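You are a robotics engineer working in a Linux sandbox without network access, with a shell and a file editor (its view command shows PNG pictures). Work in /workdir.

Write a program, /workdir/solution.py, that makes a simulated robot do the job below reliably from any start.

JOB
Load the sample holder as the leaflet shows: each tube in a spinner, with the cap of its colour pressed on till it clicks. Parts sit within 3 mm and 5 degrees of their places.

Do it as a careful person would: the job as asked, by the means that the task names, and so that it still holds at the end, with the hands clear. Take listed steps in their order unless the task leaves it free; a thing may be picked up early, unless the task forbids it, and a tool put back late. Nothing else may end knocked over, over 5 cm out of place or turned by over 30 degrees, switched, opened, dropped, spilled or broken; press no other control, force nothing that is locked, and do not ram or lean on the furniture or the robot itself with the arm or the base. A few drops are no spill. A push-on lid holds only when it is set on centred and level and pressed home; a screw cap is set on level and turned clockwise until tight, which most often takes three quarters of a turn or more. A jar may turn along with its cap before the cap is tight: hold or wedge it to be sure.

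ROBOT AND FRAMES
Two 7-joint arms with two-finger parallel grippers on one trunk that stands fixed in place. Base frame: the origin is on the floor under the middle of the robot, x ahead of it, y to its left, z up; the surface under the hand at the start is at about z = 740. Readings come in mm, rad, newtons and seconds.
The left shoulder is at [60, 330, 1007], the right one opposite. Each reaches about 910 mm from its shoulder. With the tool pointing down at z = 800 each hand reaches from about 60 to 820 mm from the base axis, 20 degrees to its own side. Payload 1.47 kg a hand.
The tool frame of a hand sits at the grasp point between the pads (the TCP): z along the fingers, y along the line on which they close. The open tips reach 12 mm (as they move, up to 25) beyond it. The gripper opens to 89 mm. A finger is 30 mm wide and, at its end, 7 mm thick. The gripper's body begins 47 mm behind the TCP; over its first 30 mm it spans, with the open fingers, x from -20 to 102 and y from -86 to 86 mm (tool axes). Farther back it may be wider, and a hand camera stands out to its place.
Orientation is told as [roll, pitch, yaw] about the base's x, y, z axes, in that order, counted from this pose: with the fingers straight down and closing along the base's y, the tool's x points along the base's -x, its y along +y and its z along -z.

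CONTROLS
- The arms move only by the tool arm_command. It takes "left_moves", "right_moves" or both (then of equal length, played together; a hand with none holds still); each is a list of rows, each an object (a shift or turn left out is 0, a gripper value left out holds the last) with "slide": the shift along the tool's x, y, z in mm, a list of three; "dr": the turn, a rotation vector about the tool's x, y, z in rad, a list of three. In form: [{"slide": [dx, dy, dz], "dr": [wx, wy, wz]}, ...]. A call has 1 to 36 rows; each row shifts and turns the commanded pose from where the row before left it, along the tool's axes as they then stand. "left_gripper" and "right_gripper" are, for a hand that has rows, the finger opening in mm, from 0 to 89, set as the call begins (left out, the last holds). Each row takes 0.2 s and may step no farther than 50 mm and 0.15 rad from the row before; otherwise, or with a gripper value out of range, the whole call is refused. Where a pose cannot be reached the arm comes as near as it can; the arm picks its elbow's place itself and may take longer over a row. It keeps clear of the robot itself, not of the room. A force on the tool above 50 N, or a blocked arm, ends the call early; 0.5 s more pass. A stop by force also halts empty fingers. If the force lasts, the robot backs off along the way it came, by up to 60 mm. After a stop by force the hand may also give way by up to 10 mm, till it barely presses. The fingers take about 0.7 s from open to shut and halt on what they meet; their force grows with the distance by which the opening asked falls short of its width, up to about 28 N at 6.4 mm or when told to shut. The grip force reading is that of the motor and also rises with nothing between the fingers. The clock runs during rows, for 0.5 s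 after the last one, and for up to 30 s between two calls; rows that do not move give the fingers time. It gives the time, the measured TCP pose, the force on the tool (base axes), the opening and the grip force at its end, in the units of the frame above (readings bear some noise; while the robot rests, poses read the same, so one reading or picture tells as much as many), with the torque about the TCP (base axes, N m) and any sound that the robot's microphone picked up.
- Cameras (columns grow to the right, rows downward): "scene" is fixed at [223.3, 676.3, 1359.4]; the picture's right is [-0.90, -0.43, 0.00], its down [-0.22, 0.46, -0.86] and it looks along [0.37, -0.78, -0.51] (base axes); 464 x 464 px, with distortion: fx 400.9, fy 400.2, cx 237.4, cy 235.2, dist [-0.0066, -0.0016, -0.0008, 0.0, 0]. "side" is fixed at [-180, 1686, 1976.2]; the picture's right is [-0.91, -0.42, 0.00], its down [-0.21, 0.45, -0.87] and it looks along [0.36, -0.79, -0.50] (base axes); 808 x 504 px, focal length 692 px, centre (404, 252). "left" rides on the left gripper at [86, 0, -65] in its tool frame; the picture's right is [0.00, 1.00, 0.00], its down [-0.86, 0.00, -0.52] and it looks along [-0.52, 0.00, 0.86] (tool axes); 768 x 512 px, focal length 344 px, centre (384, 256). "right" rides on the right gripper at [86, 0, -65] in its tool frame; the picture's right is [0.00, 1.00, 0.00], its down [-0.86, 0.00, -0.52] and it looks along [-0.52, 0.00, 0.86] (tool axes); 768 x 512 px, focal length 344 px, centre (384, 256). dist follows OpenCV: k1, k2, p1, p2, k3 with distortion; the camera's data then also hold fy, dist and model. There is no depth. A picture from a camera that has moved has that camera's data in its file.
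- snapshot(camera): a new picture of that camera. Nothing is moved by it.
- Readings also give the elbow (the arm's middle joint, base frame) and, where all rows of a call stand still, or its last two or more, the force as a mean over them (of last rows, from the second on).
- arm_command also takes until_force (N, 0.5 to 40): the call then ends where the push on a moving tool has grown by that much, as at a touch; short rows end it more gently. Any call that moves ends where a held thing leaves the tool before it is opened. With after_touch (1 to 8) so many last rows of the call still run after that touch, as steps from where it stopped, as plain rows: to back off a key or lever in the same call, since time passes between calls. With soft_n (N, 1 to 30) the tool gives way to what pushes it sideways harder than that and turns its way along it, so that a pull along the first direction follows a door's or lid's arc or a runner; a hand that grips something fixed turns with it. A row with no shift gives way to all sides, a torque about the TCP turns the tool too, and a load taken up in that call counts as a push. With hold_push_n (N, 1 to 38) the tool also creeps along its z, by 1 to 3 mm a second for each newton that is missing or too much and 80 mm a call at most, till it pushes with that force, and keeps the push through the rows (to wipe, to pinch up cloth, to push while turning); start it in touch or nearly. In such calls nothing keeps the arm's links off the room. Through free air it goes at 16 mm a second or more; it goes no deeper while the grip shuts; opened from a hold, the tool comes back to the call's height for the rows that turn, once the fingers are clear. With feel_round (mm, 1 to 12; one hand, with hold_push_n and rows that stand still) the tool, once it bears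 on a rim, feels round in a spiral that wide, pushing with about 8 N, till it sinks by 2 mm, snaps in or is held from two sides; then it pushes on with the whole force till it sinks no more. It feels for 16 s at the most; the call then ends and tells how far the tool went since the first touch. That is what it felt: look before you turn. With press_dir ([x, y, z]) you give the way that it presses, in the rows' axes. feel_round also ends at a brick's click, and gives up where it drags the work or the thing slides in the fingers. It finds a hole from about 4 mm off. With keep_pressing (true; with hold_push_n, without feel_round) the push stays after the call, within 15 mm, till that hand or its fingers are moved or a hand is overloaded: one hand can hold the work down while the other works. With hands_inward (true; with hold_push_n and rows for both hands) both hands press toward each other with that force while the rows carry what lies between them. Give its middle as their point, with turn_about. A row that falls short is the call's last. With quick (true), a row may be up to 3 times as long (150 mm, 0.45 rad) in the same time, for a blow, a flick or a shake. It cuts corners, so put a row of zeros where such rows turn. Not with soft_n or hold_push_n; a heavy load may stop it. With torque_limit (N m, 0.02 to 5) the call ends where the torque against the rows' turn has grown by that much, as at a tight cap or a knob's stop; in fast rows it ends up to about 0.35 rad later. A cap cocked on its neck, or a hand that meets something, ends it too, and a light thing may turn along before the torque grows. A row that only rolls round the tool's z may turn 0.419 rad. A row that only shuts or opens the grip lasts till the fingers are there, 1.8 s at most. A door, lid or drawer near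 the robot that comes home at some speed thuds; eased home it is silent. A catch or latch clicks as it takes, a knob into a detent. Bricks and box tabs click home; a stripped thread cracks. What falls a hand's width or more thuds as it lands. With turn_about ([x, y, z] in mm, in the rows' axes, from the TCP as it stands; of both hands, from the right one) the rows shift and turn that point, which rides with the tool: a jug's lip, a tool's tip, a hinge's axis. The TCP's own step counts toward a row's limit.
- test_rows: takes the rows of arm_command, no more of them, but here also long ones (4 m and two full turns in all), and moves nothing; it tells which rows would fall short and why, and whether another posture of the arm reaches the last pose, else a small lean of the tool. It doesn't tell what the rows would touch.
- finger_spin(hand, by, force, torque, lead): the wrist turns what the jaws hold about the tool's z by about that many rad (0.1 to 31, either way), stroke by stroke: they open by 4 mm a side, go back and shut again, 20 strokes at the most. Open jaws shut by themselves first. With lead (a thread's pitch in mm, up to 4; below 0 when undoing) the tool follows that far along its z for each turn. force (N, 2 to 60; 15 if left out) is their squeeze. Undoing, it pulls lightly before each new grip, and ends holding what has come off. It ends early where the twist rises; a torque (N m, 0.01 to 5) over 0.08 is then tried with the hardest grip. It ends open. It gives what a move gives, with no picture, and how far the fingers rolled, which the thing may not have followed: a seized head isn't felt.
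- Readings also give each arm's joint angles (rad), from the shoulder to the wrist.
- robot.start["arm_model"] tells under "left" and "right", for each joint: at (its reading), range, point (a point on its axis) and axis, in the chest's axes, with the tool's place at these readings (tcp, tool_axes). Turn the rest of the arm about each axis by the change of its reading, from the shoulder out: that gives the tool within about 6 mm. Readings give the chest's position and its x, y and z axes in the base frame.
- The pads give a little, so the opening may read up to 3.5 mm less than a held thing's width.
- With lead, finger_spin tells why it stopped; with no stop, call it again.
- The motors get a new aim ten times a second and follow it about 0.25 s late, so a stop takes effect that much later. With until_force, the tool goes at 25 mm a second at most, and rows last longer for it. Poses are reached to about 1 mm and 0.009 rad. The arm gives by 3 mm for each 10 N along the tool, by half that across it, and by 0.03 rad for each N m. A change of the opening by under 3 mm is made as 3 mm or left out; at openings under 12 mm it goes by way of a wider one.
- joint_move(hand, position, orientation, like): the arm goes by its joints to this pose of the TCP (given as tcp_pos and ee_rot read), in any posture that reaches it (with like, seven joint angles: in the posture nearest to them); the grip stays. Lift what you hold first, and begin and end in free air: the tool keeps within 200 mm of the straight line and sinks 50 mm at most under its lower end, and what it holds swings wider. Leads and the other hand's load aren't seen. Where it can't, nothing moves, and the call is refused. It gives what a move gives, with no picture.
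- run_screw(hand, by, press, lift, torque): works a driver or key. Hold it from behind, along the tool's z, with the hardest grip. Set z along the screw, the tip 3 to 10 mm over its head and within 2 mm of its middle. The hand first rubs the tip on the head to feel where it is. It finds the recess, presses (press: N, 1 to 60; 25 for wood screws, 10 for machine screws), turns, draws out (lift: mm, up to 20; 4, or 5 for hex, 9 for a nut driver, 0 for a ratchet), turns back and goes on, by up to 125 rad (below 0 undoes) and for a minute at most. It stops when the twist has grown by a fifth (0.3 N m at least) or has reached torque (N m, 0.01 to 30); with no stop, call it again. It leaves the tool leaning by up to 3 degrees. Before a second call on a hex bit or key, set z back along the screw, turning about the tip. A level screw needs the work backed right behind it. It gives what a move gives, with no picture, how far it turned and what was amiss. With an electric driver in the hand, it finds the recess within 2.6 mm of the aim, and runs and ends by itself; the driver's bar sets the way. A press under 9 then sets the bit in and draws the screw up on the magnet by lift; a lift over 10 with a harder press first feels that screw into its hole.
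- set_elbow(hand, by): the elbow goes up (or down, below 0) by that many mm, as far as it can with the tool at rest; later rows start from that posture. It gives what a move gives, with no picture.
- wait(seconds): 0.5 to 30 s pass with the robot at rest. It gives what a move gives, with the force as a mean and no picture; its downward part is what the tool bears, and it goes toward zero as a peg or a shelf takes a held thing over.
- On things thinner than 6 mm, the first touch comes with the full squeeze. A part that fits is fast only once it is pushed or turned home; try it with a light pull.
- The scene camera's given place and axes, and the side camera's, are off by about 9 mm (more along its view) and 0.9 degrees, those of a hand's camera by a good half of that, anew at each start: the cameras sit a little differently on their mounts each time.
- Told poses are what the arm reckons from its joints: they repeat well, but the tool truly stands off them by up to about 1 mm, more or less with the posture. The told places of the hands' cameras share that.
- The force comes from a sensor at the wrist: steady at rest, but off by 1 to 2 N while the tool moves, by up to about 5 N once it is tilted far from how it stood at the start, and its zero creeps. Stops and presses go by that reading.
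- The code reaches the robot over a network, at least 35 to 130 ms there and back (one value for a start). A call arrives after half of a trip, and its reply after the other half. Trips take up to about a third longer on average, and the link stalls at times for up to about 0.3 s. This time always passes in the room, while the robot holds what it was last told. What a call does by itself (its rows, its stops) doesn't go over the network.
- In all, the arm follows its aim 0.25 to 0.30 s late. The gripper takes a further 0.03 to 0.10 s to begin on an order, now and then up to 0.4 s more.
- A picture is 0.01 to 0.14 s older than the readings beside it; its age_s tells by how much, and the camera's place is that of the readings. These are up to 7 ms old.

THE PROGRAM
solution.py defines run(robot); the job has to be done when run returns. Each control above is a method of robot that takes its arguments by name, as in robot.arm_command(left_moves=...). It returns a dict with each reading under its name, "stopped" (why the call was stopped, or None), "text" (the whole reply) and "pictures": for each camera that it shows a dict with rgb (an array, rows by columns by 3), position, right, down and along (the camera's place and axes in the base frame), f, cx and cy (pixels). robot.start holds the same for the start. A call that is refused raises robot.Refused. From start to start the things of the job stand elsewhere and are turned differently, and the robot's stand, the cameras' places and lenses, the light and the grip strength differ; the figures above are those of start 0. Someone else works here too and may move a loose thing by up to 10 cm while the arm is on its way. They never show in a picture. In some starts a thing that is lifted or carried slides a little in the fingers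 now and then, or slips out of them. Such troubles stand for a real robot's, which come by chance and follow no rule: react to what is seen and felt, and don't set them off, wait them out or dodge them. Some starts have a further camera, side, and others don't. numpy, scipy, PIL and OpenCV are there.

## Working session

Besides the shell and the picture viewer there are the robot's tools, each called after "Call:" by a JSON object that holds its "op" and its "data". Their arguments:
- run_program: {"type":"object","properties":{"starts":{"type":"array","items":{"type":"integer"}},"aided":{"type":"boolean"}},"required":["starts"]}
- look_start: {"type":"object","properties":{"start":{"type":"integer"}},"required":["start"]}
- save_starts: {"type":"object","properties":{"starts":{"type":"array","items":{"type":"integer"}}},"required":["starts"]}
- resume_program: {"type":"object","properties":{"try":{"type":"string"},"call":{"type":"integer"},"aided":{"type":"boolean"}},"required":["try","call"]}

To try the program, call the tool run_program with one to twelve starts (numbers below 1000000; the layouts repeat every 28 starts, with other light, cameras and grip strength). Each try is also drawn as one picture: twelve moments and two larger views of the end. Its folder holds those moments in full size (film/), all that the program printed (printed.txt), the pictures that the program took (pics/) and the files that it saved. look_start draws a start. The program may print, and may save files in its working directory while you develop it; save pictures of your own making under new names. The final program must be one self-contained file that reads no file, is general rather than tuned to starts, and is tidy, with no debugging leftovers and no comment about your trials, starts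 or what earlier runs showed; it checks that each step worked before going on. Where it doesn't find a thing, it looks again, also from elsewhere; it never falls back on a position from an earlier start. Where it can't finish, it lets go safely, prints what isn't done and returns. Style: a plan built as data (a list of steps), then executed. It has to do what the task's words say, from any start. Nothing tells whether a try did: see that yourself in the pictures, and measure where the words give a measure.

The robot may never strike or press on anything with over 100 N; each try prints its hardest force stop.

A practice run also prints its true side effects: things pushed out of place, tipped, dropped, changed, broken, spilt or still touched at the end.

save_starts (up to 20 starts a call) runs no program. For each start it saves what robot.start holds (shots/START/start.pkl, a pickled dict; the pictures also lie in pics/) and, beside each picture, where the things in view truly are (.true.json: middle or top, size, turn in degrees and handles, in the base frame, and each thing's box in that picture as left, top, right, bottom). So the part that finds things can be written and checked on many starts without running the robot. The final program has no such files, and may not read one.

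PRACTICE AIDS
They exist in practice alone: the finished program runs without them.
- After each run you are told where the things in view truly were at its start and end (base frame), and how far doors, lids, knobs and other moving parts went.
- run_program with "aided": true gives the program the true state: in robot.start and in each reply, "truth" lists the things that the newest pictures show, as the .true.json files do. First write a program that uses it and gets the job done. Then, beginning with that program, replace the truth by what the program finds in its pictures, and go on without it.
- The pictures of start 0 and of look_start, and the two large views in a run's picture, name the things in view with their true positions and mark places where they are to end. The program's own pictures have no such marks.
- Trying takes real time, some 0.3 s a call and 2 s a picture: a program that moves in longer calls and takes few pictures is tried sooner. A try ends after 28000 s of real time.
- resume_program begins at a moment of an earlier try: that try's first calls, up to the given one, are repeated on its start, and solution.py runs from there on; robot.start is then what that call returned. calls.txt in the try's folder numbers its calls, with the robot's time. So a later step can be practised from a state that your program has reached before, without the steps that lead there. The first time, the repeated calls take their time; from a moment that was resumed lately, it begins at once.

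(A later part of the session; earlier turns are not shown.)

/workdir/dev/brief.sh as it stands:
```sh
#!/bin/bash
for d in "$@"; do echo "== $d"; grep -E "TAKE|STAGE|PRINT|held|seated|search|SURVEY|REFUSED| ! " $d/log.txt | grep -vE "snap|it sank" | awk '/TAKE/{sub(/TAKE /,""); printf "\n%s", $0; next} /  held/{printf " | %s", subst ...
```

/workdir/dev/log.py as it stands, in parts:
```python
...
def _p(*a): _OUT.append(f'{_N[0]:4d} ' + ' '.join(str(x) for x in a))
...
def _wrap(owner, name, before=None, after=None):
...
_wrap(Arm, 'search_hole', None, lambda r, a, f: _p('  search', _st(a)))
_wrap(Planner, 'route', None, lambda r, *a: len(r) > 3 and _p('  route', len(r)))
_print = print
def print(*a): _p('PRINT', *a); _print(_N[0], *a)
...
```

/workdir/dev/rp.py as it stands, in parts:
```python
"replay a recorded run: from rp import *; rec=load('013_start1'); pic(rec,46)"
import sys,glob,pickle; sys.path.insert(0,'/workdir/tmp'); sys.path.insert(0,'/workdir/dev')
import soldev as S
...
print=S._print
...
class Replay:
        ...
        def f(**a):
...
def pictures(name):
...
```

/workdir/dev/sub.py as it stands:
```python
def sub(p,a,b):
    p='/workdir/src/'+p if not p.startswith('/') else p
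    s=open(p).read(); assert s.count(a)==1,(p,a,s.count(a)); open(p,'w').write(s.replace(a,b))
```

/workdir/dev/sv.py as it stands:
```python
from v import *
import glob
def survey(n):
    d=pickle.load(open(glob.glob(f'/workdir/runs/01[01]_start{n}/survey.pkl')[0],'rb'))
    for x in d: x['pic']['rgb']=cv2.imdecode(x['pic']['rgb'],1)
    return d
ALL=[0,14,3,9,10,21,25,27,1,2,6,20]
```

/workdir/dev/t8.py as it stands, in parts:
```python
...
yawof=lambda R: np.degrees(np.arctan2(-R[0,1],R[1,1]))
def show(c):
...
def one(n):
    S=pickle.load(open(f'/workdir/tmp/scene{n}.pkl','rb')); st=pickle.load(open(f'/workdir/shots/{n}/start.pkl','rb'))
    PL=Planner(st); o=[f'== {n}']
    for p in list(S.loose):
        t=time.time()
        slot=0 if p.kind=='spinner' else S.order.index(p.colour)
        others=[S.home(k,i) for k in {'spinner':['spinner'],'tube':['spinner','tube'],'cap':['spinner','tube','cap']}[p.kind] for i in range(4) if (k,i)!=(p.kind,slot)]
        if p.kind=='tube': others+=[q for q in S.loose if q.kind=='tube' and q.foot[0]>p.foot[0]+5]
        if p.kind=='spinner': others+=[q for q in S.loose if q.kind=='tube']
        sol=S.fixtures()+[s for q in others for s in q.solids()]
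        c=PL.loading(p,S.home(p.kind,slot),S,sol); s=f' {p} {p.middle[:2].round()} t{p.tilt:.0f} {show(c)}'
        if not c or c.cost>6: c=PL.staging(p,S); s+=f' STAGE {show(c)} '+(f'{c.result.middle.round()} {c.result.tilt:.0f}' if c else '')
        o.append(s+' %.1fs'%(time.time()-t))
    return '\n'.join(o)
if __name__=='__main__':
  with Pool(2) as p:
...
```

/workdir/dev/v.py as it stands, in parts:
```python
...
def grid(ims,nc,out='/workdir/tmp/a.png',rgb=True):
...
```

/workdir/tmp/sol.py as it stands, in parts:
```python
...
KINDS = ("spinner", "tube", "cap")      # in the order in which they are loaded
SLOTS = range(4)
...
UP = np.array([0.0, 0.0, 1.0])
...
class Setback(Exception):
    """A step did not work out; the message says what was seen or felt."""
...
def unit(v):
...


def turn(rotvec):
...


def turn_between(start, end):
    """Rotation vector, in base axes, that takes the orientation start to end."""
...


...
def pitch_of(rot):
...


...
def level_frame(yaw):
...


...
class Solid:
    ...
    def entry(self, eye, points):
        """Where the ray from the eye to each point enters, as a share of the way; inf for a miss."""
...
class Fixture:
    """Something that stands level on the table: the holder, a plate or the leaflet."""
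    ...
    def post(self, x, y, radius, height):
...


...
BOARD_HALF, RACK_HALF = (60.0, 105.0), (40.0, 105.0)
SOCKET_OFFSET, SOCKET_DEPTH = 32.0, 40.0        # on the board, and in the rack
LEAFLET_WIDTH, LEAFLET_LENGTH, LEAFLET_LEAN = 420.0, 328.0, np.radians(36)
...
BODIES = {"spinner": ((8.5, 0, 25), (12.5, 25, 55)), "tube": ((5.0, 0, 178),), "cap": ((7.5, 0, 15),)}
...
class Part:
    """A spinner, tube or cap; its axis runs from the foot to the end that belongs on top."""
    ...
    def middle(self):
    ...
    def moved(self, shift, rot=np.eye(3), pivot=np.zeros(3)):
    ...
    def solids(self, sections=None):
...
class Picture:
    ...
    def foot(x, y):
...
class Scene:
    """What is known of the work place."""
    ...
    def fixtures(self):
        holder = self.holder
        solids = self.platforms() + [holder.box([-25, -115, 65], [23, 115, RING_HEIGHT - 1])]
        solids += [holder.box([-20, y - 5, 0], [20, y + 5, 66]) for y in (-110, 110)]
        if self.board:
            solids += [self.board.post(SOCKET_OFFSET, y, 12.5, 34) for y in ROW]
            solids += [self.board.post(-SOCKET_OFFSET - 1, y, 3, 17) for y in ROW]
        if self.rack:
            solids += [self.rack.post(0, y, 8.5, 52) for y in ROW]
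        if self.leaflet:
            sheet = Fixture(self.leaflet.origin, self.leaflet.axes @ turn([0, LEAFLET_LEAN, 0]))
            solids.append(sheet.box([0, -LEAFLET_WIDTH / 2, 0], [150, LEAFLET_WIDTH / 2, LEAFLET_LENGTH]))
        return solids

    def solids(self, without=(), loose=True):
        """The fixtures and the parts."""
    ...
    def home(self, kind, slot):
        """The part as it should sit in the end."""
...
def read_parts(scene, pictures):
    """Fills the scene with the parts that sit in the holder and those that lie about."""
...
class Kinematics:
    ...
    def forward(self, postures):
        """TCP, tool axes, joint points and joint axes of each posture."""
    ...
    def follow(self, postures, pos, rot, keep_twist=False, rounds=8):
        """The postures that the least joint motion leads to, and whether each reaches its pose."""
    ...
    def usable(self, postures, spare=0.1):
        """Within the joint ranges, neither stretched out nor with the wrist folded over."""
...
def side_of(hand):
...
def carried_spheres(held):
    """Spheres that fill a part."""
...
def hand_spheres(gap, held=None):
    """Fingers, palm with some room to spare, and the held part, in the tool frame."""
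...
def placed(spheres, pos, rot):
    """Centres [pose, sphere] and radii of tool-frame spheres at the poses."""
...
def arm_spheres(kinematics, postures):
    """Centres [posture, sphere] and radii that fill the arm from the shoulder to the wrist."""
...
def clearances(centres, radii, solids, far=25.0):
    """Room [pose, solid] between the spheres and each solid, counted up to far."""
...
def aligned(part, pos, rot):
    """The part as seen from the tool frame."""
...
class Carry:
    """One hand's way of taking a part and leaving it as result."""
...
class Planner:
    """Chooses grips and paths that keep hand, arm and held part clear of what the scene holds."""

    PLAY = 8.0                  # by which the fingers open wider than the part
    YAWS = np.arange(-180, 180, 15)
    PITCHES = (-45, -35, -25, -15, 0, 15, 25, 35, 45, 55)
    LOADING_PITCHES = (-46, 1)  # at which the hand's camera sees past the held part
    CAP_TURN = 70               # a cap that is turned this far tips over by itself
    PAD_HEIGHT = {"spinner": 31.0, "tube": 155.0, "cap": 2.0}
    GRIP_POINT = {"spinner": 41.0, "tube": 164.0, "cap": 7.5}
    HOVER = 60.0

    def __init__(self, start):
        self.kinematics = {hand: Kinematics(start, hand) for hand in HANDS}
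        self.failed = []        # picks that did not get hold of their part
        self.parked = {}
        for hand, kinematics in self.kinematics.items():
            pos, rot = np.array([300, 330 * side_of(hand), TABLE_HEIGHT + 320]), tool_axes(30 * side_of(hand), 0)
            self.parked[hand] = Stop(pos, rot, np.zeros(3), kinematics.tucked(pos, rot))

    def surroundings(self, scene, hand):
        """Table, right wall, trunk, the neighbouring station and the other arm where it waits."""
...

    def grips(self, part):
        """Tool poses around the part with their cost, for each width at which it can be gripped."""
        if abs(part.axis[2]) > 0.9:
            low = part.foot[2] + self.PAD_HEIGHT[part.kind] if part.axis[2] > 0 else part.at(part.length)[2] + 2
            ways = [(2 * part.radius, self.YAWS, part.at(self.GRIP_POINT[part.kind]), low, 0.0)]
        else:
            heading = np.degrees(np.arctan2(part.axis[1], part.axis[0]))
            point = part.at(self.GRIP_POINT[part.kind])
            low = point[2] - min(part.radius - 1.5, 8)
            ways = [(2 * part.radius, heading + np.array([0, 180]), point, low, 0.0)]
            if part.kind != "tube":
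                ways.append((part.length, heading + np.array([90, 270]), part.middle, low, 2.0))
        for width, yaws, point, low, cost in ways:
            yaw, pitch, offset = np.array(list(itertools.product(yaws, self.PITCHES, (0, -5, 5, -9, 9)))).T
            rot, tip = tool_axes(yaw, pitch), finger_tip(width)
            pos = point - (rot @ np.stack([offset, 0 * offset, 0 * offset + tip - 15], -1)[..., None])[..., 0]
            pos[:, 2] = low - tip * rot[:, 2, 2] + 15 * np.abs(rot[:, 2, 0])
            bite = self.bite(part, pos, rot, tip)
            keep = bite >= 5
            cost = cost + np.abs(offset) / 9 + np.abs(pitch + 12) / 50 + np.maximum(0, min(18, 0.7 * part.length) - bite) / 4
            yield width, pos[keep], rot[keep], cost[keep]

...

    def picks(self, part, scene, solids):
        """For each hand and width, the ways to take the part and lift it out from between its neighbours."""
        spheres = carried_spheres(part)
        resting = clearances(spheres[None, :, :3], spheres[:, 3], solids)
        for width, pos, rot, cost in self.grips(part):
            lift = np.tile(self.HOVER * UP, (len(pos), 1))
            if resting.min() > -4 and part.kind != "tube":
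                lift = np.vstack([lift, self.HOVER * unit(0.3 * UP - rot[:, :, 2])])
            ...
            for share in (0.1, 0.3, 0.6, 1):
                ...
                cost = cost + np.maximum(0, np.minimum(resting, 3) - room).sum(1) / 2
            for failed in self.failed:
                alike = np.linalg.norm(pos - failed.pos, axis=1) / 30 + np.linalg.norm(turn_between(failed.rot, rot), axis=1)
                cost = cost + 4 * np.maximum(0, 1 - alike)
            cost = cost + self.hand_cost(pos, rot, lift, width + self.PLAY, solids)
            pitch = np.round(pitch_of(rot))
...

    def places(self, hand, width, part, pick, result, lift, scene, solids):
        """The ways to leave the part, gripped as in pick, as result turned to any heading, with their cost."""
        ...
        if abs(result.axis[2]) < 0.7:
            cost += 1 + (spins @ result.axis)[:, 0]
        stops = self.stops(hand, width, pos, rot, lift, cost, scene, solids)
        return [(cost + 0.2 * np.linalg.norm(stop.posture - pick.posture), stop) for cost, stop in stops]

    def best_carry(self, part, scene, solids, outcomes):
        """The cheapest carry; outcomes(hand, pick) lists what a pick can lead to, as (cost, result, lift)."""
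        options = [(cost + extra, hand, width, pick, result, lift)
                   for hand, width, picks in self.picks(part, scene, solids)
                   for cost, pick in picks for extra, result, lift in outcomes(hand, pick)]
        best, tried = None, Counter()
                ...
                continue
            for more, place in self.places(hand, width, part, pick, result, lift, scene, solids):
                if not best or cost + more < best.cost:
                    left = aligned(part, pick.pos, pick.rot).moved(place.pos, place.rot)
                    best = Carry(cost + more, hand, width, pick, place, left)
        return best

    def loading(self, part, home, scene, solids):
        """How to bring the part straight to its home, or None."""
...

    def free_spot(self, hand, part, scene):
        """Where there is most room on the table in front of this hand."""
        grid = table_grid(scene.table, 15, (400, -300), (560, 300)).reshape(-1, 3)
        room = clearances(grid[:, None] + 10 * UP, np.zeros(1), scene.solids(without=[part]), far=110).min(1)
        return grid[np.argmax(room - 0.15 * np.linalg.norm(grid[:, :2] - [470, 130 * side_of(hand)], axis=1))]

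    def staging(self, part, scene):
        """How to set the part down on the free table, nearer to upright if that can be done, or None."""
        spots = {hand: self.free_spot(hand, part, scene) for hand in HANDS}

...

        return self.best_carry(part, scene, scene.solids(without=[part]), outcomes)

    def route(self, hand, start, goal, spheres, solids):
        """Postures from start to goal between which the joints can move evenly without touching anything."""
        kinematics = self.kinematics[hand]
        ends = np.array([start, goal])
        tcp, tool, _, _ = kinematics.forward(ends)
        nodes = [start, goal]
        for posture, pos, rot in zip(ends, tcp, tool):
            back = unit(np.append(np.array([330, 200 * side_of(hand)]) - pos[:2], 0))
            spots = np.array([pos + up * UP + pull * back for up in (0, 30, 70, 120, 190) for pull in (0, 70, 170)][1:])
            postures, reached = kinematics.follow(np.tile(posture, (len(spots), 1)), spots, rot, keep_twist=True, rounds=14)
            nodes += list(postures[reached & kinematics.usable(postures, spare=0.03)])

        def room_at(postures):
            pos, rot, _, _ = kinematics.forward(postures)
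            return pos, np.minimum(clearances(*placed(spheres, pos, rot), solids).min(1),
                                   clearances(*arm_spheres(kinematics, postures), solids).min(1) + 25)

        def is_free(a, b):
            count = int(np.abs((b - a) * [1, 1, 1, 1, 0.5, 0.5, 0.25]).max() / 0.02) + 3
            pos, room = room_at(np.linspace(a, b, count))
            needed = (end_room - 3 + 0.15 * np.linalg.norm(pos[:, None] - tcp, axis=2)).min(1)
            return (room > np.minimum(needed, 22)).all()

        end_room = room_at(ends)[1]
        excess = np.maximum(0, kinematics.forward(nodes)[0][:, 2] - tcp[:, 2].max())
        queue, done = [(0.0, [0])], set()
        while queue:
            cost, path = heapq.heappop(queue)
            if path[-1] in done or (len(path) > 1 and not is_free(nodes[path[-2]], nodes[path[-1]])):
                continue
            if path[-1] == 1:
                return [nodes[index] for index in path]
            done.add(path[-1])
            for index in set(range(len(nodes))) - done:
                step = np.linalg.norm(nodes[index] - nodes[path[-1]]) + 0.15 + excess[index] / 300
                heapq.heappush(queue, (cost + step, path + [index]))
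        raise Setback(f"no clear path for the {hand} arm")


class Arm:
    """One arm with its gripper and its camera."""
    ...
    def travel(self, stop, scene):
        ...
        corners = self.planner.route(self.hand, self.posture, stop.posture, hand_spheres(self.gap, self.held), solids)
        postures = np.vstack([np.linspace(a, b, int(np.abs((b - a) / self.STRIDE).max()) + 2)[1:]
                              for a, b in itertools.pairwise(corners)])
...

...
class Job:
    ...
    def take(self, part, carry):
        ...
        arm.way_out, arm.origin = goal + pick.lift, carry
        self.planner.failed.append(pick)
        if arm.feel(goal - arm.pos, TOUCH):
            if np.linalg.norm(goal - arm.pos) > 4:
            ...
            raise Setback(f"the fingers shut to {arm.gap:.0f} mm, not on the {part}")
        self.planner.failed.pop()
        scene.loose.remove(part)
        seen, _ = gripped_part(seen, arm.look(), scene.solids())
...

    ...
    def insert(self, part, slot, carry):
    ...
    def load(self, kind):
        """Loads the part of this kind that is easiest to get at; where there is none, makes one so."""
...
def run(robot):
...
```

View /workdir/tmp/a.png

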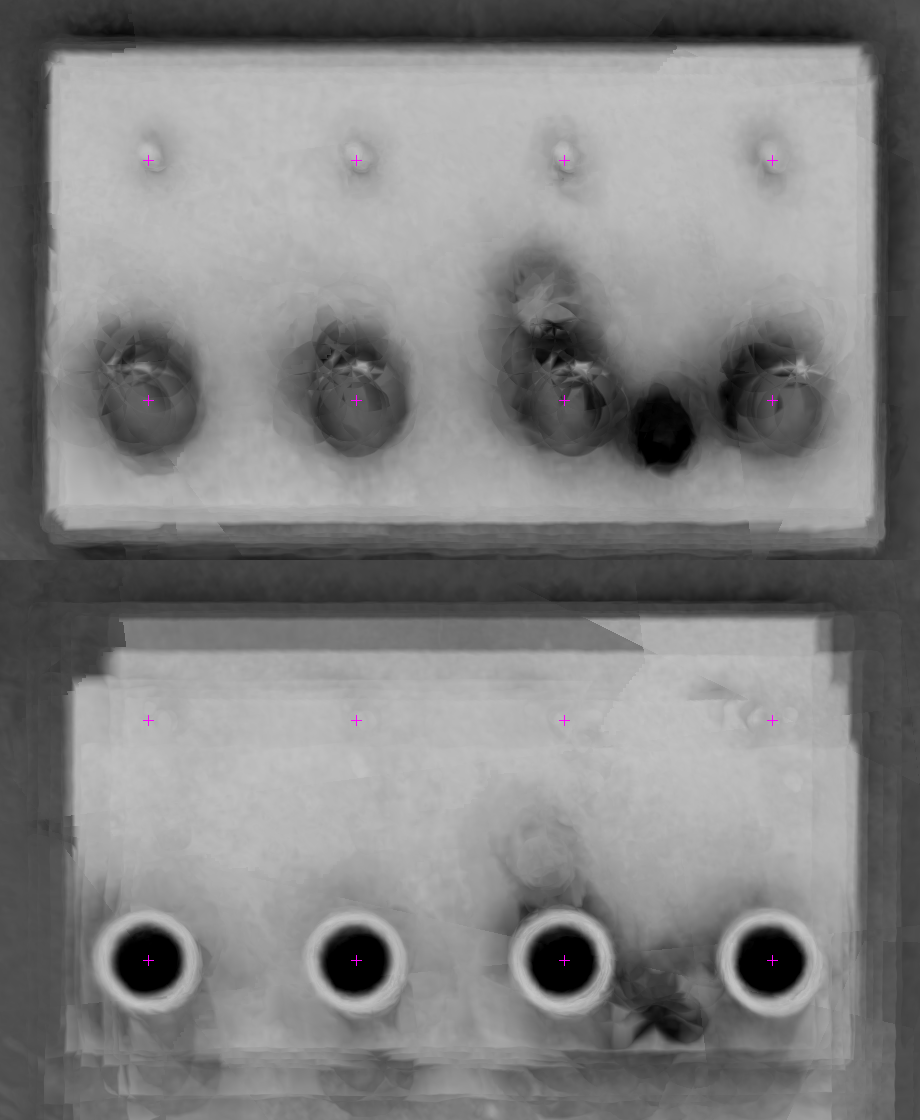

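```bash
cd /workdir && cat > tmp/e1.py <<'EOF'
import sys; sys.path.insert(0,'/workdir/dev')
from sub import sub
sub('10_things.py','SOCKET_OFFSET, SOCKET_DEPTH = 32.0, 40.0','SOCKET_OFFSET, SOCKET_DEPTH = 30.0, 40.0')
sub('26_scene.py','post(SOCKET_OFFSET, y, 12.5, 34)','post(SOCKET_OFFSET, y, 13, 34)')
sub('26_scene.py','post(-SOCKET_OFFSET - 1, y, 3, 17)','post(-SOCKET_OFFSET, y, 3, 17)')
EOF
python3 tmp/e1.py; ./build.sh; cat > dev/mkscene.py <<'EOF'
"tmp/scene{layout}.pkl from the first survey of runs"
from rp import *
import sol
for name in sys.argv[1:]:
    P,sc=pictures(name); read_parts(sc,list(P.values())[:16]); n=int(name.split('start')[1])%28
    F=lambda f: f and sol.Fixture(f.origin,f.axes)
    out=sol.Scene(sc.table,F(sc.holder),F(sc.leaflet),F(sc.board),F(sc.rack),sc.wall,sc.order,[sol.Part(p.kind,p.colour,p.foot,p.axis) for p in sc.loose])
    pickle.dump(out,open(f'/workdir/tmp/scene{n}.pkl','wb')); print(n,len(out.loose),sc.wall,sc.holder.origin,sc.leaflet.origin)
EOF
cd dev; export OMP_NUM_THREADS=1; (python3 mkscene.py 017_start33 017_start35 &  python3 mkscene.py 017_start36 015_start4; wait)
cat > /workdir/tmp/t1.py <<'EOF'
import sys; sys.path.insert(0,'/workdir/dev')
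from lib import *
from t8 import show
sc=pickle.load(open('/workdir/tmp/scene9.pkl','rb')); PL=Planner(pickle.load(open('/workdir/shots/9/start.pkl','rb')))
cap=Part('cap','blue',np.array([720,-64,740.]),UP); sc.loose=[]
sc.loaded={(k,s):sc.home(k,s) for k in KINDS for s in SLOTS if (k,s)!=('cap',2)}
c=PL.loading(cap,sc.home('cap',2),sc,sc.solids()); print(show(c),c.pick.posture,c.place.posture)
K=PL.kinematics[c.hand]; sph=hand_spheres(15,aligned(cap,c.pick.pos,c.pick.rot)); sol=sc.solids()+PL.surroundings(sc,c.hand)
pos=c.pick.pos+c.pick.lift; back=unit(np.append(np.array([330,-200])-pos[:2],0))
for up in (0,30,70,120,150,190):
  for pull in (0,30,70):
    q,r=K.follow(c.pick.posture,pos+up*UP+pull*back,c.pick.rot,keep_twist=True,rounds=14); p,R,_,_=K.forward(q)
    print(up,pull,r,K.usable(q,.03),q[0,3].round(2),clearances(*placed(sph,p,R),sol).min().round(1),clearances(*arm_spheres(K,q),sol).min().round(1))
# lying spinner
sc=pickle.load(open('/workdir/tmp/scene27.pkl','rb')); PL=Planner(pickle.load(open('/workdir/shots/27/start.pkl','rb')))
sp=Part('spinner','tan',np.array([426,-255,752.5]),np.array([-1.,0,0])); sc.loose=[p for p in sc.loose if p.kind=='tube']+[sp]
from t8 import yawof
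for h,w,st in PL.picks(sp,sc,sc.solids(without=[sp])):
    seen={}
    for c,s in st: seen.setdefault((round(yawof(s.rot)),round(pitch_of(s.rot))),round(float(c),1))
    print(h,w,seen)
print(show(PL.staging(sp,sc)))
EOF
python3 /workdir/tmp/t1.py
```

```text
8 12 -488.0 [644.46  40.28 740.  ] [788. -50. 740.]
4 12 -484.0 [644.48  41.05 740.  ] [776. -78. 740.]
5 12 -488.0 [644.89  39.64 740.  ] [790. -52. 740.]
7 12 -488.0 [644.89  40.31 740.  ] [ 768. -124.  740.]
r 2.5 w15 y150 p0 -> y150 p0 [0.38 1.1  0.   0.75 0.   1.29 0.91] [0.4  0.6  0.   1.15 0.   1.4  0.92]
0 0 [ True] [ True] 0.75 5.9 25.0
0 30 [ True] [ True] 1.1 -11.3 25.0
0 70 [ True] [ True] 1.4 -22.3 25.0
30 0 [ True] [False] 0.67 10.4 25.0
30 30 [ True] [ True] 1.07 -3.2 25.0
30 70 [ True] [ True] 1.37 -20.3 25.0
70 0 [False] [False] 0.44 25.0 25.0
70 30 [ True] [ True] 0.99 6.3 25.0
70 70 [ True] [ True] 1.32 -4.0 25.0
120 0 [False] [False] 0.13 25.0 25.0
120 30 [ True] [ True] 0.83 22.9 25.0
120 70 [ True] [ True] 1.22 -4.0 25.0
150 0 [False] [False] 0.07 25.0 25.0
150 30 [ True] [False] 0.66 25.0 25.0
150 70 [ True] [ True] 1.14 18.7 25.0
190 0 [False] [False] 0.04 25.0 25.0
190 30 [False] [False] 0.43 25.0 25.0
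190 70 [ True] [ True] 0.99 25.0 25.0
left 25.0 {}
right 25.0 {(180, -15): 0.1, (180, -25): 0.3, (180, -35): 0.7, (180, 0): 0.8, (0, 0): 1.7, (0, 35): 2.7, (0, 55): 3.0, (0, 45): 3.4}
left 55 {(-90, -25): 3.4, (90, 25): 3.9, (-90, -35): 4.5, (90, 35): 5.0, (90, 55): 5.0, (90, 45): 5.4}
right 55 {(-90, -15): 2.2, (-90, -25): 2.4, (90, -25): 2.5, (90, -15): 2.6, (-90, -35): 2.7, (90, 15): 2.7, (90, -35): 2.8, (-90, 0): 2.8, (90, 0): 2.8, (90, 25): 2.9, (-90, 25): 3.0, (-90, 15): 3.1, (90, 35): 3.2, (-90, 35): 3.3, (90, 45): 3.4, (90, 55): 3.9}
r 6.2 w25 y180 p-15 -> y-165 p-15
```

```bash
cd /workdir/dev; export OMP_NUM_THREADS=1; cat > /workdir/tmp/t1.py <<'EOF'
import sys; sys.path.insert(0,'/workdir/dev')
from lib import *
from t8 import show
from multiprocessing import Pool
def one(a):
    kind,x,y=a
    sc=pickle.load(open('/workdir/tmp/scene27.pkl','rb')); PL=Planner(pickle.load(open('/workdir/shots/27/start.pkl','rb')))
    tubes=[p for p in sc.loose if p.kind=='tube']; o=[]
    for h in range(0,360,45):
        ax=level_frame(np.radians(h))[:,0]; L,R=BODIES[kind][-1][2],BODIES[kind][-1][0]
        sp=Part(kind,'tan',np.array([x,y,740+R])-L/2*ax,ax); sc.loose=tubes+[sp]
        c=PL.staging(sp,sc); o.append(f'{c.hand[0]}{c.cost:3.1f}' if c and c.result.tilt<30 else ' -- ')
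    return f'{kind} {x} {y:5d} '+' '.join(o)
with Pool(2) as p:
    for r in p.imap(one,[(k,x,y) for k in ('spinner','cap') for x in (400,450,500) for y in (-250,-100,0,100,250)]): print(r)
EOF
time python3 /workdir/tmp/t1.py
```

```text
spinner 400  -250 r1.7 r2.0 r1.6 r1.9  --   --  r2.1 r1.7
spinner 400  -100 l1.4 r1.5 r1.8 r1.9 l2.5  --  r2.1 r1.8
spinner 400     0 l1.4 r1.5 l2.2 r2.2 r2.2 l2.3 l2.2 l1.4
spinner 400   100 l1.4 l1.6 l1.8  --  r2.3 l2.0 l1.9 l1.4
spinner 400   250 l4.5 l1.5 l1.8  --   --  l2.0 l1.7 l1.6
spinner 450  -250 r1.7 r2.6 r1.6 r1.9  --  r3.0 r2.1 r1.8
spinner 450  -100 r1.6 r1.5 r1.6 r1.9 l2.3  --  r2.1 r2.4
spinner 450     0 r2.5 l1.5 r1.8 r1.9 r2.3 l2.1 l1.9 l1.5
spinner 450   100 l2.5 l1.5 l1.8  --  r2.1 l2.0 l1.7 l1.5
spinner 450   250  --  l1.5  --  l2.8  --  l2.0 l1.7 l1.6
spinner 500  -250 r4.4 r2.5  --  r2.2  --  r3.0 r2.1 r3.4
spinner 500  -100  --  l2.7 r1.5 r1.7 l2.1  --  r4.0 r2.4
spinner 500     0  --  l2.5 l1.7 r1.9 r2.3 l2.0 l2.1 r2.0
spinner 500   100  --  l3.1 l1.7  --  r2.0 l1.8 l1.7 r2.5
spinner 500   250  --   --   --  l2.7  --  l2.0 l1.7  -- 
cap 400  -250 r2.1 r2.1 r2.1 r3.0  --  r4.3 r2.9 r2.3
cap 400  -100 l1.9 l2.0 r2.1 r2.2 l2.4  --  r3.2 l2.1
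cap 400     0 l1.9 l1.9 r2.3 r2.3 r2.8 l2.4 l2.3 l2.2
cap 400   100 l1.9 l2.0 l2.8  --  r2.3 l2.3 l2.2 l2.0
cap 400   250 l2.0 l2.0 l2.4 l3.9  --  l3.1 l2.2 l2.1
cap 450  -250 r2.1 r2.0 l1.8 r2.9  --  r3.9 r2.7 r2.3
cap 450  -100 l1.9 l1.9 r2.0 r2.1 l2.4 l2.4 l2.3 l2.2
cap 450     0 l1.9 l1.9 r2.3 r2.3 r2.6 l2.4 l2.4 l1.9
cap 450   100 l1.9 l1.9 r2.4 r2.3 r2.2 l2.2 l2.1 l2.0
cap 450   250  --  l2.0 l3.0 l3.5  --  l3.0 l2.2 l2.1
cap 500  -250 r4.4 r2.4 r6.0 l4.2  --  r3.6 r3.6 r4.9
cap 500  -100 r4.5 l2.6 l1.8 r2.0 l2.4 l3.1 r4.3 r2.3
cap 500     0 l5.5 l2.0 r2.0 r2.0 r2.6 l2.1 l2.1 l2.0
cap 500   100 l5.4 l1.9 l2.2 r2.2 r2.2 l2.1 l2.1 l2.1
cap 500   250  --   --  l2.8 l3.2 l4.0 r2.5 l2.1 l2.5
real	1m7.021s
user	2m8.475s
sys	0m2.569s
```

```bash
cd /workdir && cat > tmp/e1.py <<'EOF'
import sys; sys.path.insert(0,'/workdir/dev')
from sub import sub
P='40_plan.py'
sub(P,'''        self.failed = []        # picks that did not get hold of their part
''','''        self.tried = []         # the picks so far; a part that is still there is better taken another way
''')
sub(P,'''            for failed in self.failed:
                alike = np.linalg.norm(pos - failed.pos, axis=1) / 30 + np.linalg.norm(turn_between(failed.rot, rot), axis=1)
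                cost = cost + 4 * np.maximum(0, 1 - alike)
''','''            for pick in self.tried:
                apart = np.linalg.norm(pos - pick.pos, axis=1) / 30 + np.linalg.norm(turn_between(pick.rot, rot), axis=1)
                cost = cost + 4 * np.maximum(0, 1 - apart)
''')
sub('60_job.py','''        self.planner.failed.append(pick)
''','''        self.planner.tried.append(pick)
''')
sub('60_job.py','''        self.planner.failed.pop()
''','')
sub(P,'''    def grips(self, part):
''','''    def grips(self, part, rises):
''')
sub(P,'''            yaw, pitch, offset = np.array(list(itertools.product(yaws, self.PITCHES, (0, -5, 5, -9, 9)))).T
''','''            yaw, pitch, offset, rise = np.array(list(itertools.product(yaws, self.PITCHES, self.OFFSETS, rises))).T
''')
sub(P,'''            pos[:, 2] = low - tip''','''            pos[:, 2] = low + rise - tip''')
sub(P,'''            keep = bite >= 5
            cost = cost + np.abs(offset) / 9 + np.abs(pitch + 12) / 50 + np.maximum(0, min(18, 0.7 * part.length) - bite) / 4
''','''            keep = bite >= 4
            cost = (cost + np.abs(offset) / 9 + rise / 8 + np.abs(pitch + 12) / 50
                    + np.maximum(0, min(18, 0.7 * part.length) - bite) / 4)
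''')
sub(P,'''    LOADING_PITCHES''' + ''' = (-46, 1)''','''    OFFSETS = (0, -5, 5, -9, 9)     # of the part from the middle of the pads
    RISES = (0, 4, 7, 8.5)      # a shallow grip with the pads' corners gets a part out of a nook
    LOADING_PITCHES = (-46, 1)''')
sub(P,'''    def picks(self, part, scene, solids):''','''    def picks(self, part, scene, solids, rises=(0,)):''')
sub(P,'''in self.grips(part):''','''in self.grips(part, rises):''')
sub(P,'''            cost += 1 + (spins @ result.axis)[:, 0]
''','''            cost += 2 * np.abs((spins @ result.axis)[:, 0] - 0.3)      # lying crosswise, it is easy to turn
''')
sub(P,'''    def best_carry(self, part, scene, solids, outcomes):''','''    def is_passable(self, part, carry, scene, solids):
        """Whether there is a path to the part, and on with it to its place."""
        hand, pick = carry.hand, carry.pick
        solids = solids + self.surroundings(scene, hand)
        legs = ((self.parked[hand], pick, hand_spheres(carry.width + self.PLAY)),
                (pick, carry.place, hand_spheres(carry.width, aligned(part, pick.pos, pick.rot))))
        return all(self.route(hand, start.posture, goal.posture, spheres, solids) for start, goal, spheres in legs)

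    def best_carry(self, part, scene, solids, outcomes, rises=(0,)):''')
sub(P,'''in self.picks(part, scene, solids)
                   for cost, pick in picks for extra''','''in self.picks(part, scene, solids, rises)
                   for cost, pick in picks for extra''')
sub(P,'''            for more, place in self.places(hand, width, part, pick, result, lift, scene, solids):
                if not best or cost + more < best.cost:
                    left = aligned(part, pick.pos, pick.rot).moved(place.pos, place.rot)
                    best = Carry(cost + more, hand, width, pick, place, left)
''','''            for more, place in self.places(hand, width, part, pick, result, lift, scene, solids)[:2]:
                left = aligned(part, pick.pos, pick.rot).moved(place.pos, place.rot)
                carry = Carry(cost + more, hand, width, pick, place, left)
                if (not best or carry.cost < best.cost) and self.is_passable(part, carry, scene, solids):
                    best = carry
''')
sub(P,'''        return [(cost + 0.2 * np.linalg.norm(stop.posture - pick.posture), stop) for cost, stop in stops]
''','''        return sorted(((cost + 0.2 * np.linalg.norm(stop.posture - pick.posture), stop) for cost, stop in stops),
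                      key=lambda entry: entry[0])
''')
sub(P,'''    def free_spot(self, hand, part, scene):''','''    def free_spot(self, hand, scene):''')
sub(P,'''scene.solids(without=[part]), far=110).min(1)
        return grid[np.argmax(room - 0.15 * np.linalg.norm(grid[:, :2] - [470, 130 * side_of(hand)], axis=1))]''','''scene.solids(), far=90).min(1)
        return grid[np.argmax(room - 0.2 * np.linalg.norm(grid[:, :2] - [440, 70 * side_of(hand)], axis=1))]''')
sub(P,'''self.free_spot(hand, part, scene)''','''self.free_spot(hand, scene)''')
sub(P,'''scene.solids(without=[part]), outcomes)''','''scene.solids(without=[part]), outcomes, self.RISES)''')
s=open('/workdir/src/'+P).read()
a=s.index('    def route(')
s=s[:a]+'''    def route(self, hand, start, goal, spheres, solids):
        """Postures from start to goal between which the joints can move evenly without touching anything, or None."""
        kinematics = self.kinematics[hand]

        def room_at(postures):
            pos, rot, _, _ = kinematics.forward(postures)
            return pos, np.minimum(clearances(*placed(spheres, pos, rot), solids).min(1),
                                   clearances(*arm_spheres(kinematics, postures), solids).min(1) + 25)

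        def are_clear(postures):
            pos, room = room_at(postures)
            needed = (end_room - 3 + 0.15 * np.linalg.norm(pos[:, None] - end_pos, axis=2)).min(1)
            return room > np.minimum(needed, 22)

        def is_free(a, b):
            count = int(np.abs((b - a) * [1, 1, 1, 1, 0.5, 0.5, 0.25]).max() / 0.02) + 3
            return are_clear(np.linspace(a, b, count)).all()

        end_pos, end_room = room_at(np.array([start, goal]))
        if is_free(start, goal):
            return [start, goal]
        detours = np.vstack([self.detours(hand, start), self.detours(hand, goal)])
        nodes = np.vstack([start, goal, detours[are_clear(detours)]])
        excess = np.maximum(0, kinematics.forward(nodes)[0][:, 2] - end_pos[:, 2].max())
        queue, done = [(0.0, 0.0, [0])], set()
        while queue:
            _, cost, path = heapq.heappop(queue)
            if path[-1] in done or (len(path) > 1 and not is_free(nodes[path[-2]], nodes[path[-1]])):
                continue
            if path[-1] == 1:
                return list(nodes[path])
            done.add(path[-1])
            for index in set(range(len(nodes))) - done:
                so_far = cost + np.linalg.norm(nodes[index] - nodes[path[-1]]) + 0.15 + excess[index] / 300
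                heapq.heappush(queue, (so_far + np.linalg.norm(goal - nodes[index]), so_far, path + [index]))
        return None

    def detours(self, hand, posture):
        """Postures in which the tool is raised and drawn back, or leans outward to get higher at full reach."""
        kinematics = self.kinematics[hand]
        (pos,), (rot,), _, _ = kinematics.forward(posture)
        back = unit(np.append(np.array([330, 200 * side_of(hand)]) - pos[:2], 0))
        ways = [(up, pull, 0) for up in (0, 30, 70, 120, 190) for pull in (0, 20, 70, 170)][1:]
        ways += [(up, 0, lean) for up in (70, 120, 190) for lean in (0.15, 0.35)]
        up, pull, lean = np.array(ways).T[..., None]
        postures, reached = kinematics.follow(np.tile(posture, (len(ways), 1)), pos + up * UP + pull * back,
                                              turn(lean * np.cross(UP, back)) @ rot, keep_twist=True, rounds=14)
        return postures[reached & kinematics.usable(postures, spare=0.03)]
'''
open('/workdir/src/'+P,'w').write(s)
sub('50_arms.py','''        postures = np.vstack([np.linspace(a, b, int(''','''        if not corners:
            raise Setback(f"there is no clear path for the {self.hand} arm")
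        postures = np.vstack([np.linspace(a, b, int(''')
sub('/workdir/dev/log.py',"_wrap(Planner, 'route', None, lambda r, *a: len(r) > 3 and _p('  route', len(r)))\n","")
EOF
python3 tmp/e1.py; ./build.sh; cat > dev/dry.py <<'EOF'
"dry run of the plan on stored scenes: dry.py seed layouts...  (seed>0: someone moves the part that is being taken once)"
from lib import *
import sol,copy
from t8 import show
from multiprocessing import Pool
class Rob: pass
def one(a):
    seed,n=a; rng=np.random.default_rng(seed*100+n)
    rob=Rob(); rob.start=pickle.load(open(f'/workdir/shots/{n}/start.pkl','rb')); out=[]
    class Dry(Job):
        def survey(s):
            if not s.scene: s.scene=pickle.load(open(f'/workdir/tmp/scene{n}.pkl','rb')); s.when=rng.integers(12) if seed else -1; s.k=0
            s.scene_holds=s.untouched=True
        def park(s,but=None): pass
        def is_parked(s): return True
        def grab(s,part,carry):
            sc=s.scene; s.k+=1
            if s.k-1==s.when and part.kind!='tube':
                sc.loose.remove(part)
                for _ in range(200):
                    q=part.moved(rng.uniform(50,100)*level_frame(rng.uniform(0,7))[:,0]); q=q.moved((740+(0 if q.tilt<20 else q.radius if q.tilt<160 else q.length)-q.foot[2])*UP)
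                    sp=carried_spheres(q)
                    if clearances(sp[None,:,:3],sp[:,3],sc.solids()).min()>8 and q.foot[1]>-420: break
                sc.loose.append(q); out.append(f'MOVED {q} {q.middle[:2].round()}'); raise Setback('moved')
            s.planner.tried.append(carry.pick); sc.loose.remove(part); s.untouched=False
        def stage(s,part,carry):
            s.grab(part,carry); out.append(f'stage {part} {part.middle[:2].round()} t{part.tilt:.0f} {show(carry)} to {carry.result.middle[:2].round()}')
            r=carry.result; ax=UP if r.tilt<30 else -UP if r.tilt>150 else unit(r.axis*[1,1,0])
            mid=np.append(r.middle[:2],740+(r.length/2 if abs(ax[2])>.5 else r.radius))
            s.scene.loose.append(replace(r,foot=mid-r.length/2*ax,axis=ax))
        def insert(s,part,slot,carry):
            s.grab(part,carry)
            if carry.cost>4: out.append(f'load {part} {part.middle[:2].round()} {show(carry)}')
            s.scene.loaded[part.kind,slot]=s.scene.home(part.kind,slot)
            if part.kind=='cap': s.pressed.add(slot)
    sol.Job=Dry; sol.print=lambda *a: out.append(a[0][:70]) if 'moved' not in a[0] else None
    t=time.time(); sol.run(rob)
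    return f'== {n} seed {seed} {time.time()-t:.0f}s {out[-1][:40]}'+''.join('\n   '+o for o in out[:-1][:9])
if __name__=='__main__':
  with Pool(2) as p:
    for r in p.imap(one,[(int(s),int(a)) for s in sys.argv[1].split(',') for a in sys.argv[2:]]): print(r,flush=True)
EOF
cd dev; export OMP_NUM_THREADS=1; time python3 dry.py 0 7 27 9 0 3 10
```

```text
== 7 seed 0 55s done: the holder is loaded
   stage green cap [ 490. -150.] t2 r 7.0 w15 y-15 p45 -> y-15 p45 to [445. -30.]
== 27 seed 0 113s done: the holder is loaded
   stage blue cap [ 557. -271.] t90 r 2.2 w15 y-104 p-15 -> y1 p55 to [430. -75.]
   stage spinner [714. -20.] t1 r 0.6 w25 y-15 p-15 -> y-90 p-15 to [475.  15.]
   stage red cap [699. -13.] t1 l 4.1 w15 y-180 p15 -> y-90 p15 to [430. 105.]
   stage spinner [747. -94.] t90 r 7.7 w25 y63 p-25 -> y-72 p-25 to [ 415. -180.]
   stage spinner [ 415. -180.] t90 r 2.0 w25 y108 p-35 -> y-57 p55 to [400.  -0.]
== 9 seed 0 50s done: the holder is loaded
   stage yellow cap [ 593. -144.] t90 l 17.1 w15 y-155 p35 -> y-5 p35 to [445.  75.]
   stage yellow cap [445.  75.] t90 l 2.0 w15 y85 p-15 -> y10 p55 to [400. -15.]
== 0 seed 0 44s done: the holder is loaded
== 3 seed 0 70s done: the holder is loaded
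   stage green cap [ 763. -231.] t91 r 11.0 w15 y-158 p15 -> y112 p15 to [445. -75.]
   stage green cap [445. -75.] t90 l 2.3 w15 y112 p-15 -> y82 p55 to [445.  75.]
== 10 seed 0 83s done: the holder is loaded
   stage blue cap [741.  31.] t1 l 3.5 w15 y-90 p-25 -> y150 p-25 to [400. 105.]
   stage spinner [726.  62.] t90 l 7.4 w25 y175 p15 -> y-110 p15 to [415.  -0.]
   stage spinner [415.  -0.] t90 l 1.7 w25 y-110 p-35 -> y-95 p55 to [445. 210.]
real	3m53.288s
user	6m45.188s
sys	0m7.401s
```

```bash
cd /workdir; dev/brief.sh runs/017_start37 | head -8;  dev/brief.sh runs/017_start38 | head -12
```

```text
== runs/017_start37

 37 SURVEY loaded loose [rt705,158, yt601,153, bt756,160, gt653,156, ts477,-369, ts749,-386, ts495,-26, ts505,20, rc547,-64, yc592,-144t91, bc720,-64, gc545,-381]
 37 spinner [ 477. -369. 768.] t0 r 0.6 w25 y165 p-15 -> y105 p-15 | dt0.2 t0.6 m0.76 | [-0.44 0.03 1.23] t0.8 
 60 spinner [495. -26. 768.] t0 r 0.4 w25 y-120 p-15 -> y-60 p-15 | dt0.2 t0.3 m0.83 | [-0.05 0.38 0.8 ] t1.0 
 84 spinner [505. 20. 768.] t0 r 0.4 w25 y-135 p-15 -> y-90 p-15 | dt0.0 t0.2 m0.87 | [-0.12 0.05 1.08] t1.0 
 108 spinner [ 749. -386. 768.] t0 r 0.3 w25 y15 p-15 -> y45 p-15 | dt0.1 t0.1 m0.86 | [-0.32 0.26 1.1 ] t0.7 
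 130 STAGE to [460. 135. 748.] t91
== runs/017_start38

 37 SURVEY loaded loose [rt678,237, yt583,281, bt725,216, gt630,259, ts744,-251, ts517,130, ts565,-297, ts725,63t90, rc490,63, yc520,33, bc740,32, gc571,73]
 37 STAGE to [400. 165. 748.] t1
 37 blue cap [740. 32. 748.] t1 l 3.4 w15 y-90 p-25 -> y-165 p-25
 58 STAGE to [430. 285. 753.] t90
 58 spinner [725. 63. 753.] t90 l 7.5 w25 y175 p15 -> y-50 p15
 117 SURVEY loaded loose [rt678,237, yt583,281, bt725,215, gt631,259, ts432,285t90, ts517,130, ts744,-251, ts566,-298, rc490,63, yc520,33, bc401,164, gc571,73]
 117 STAGE to [430. 285. 768.] t0
 117 spinner [432. 285. 753.] t90 l 2.4 w25 y-50 p-35 -> y-95 p55
 138 spinner [430. 285. 768.] t2 l 0.5 w25 y165 p-15 -> y105 p-15 | dt0.1 t0.3 m0.80 | [0.18 0.01 0.1 ] t1.3 err
 163 spinner [517. 130. 768.] t0 r 0.3 w25 y75 p-15 -> y60 p-15 | dt0.5 t0.6 m0.83 | [ 0.19 -0.39 1.34] t1.4 
```

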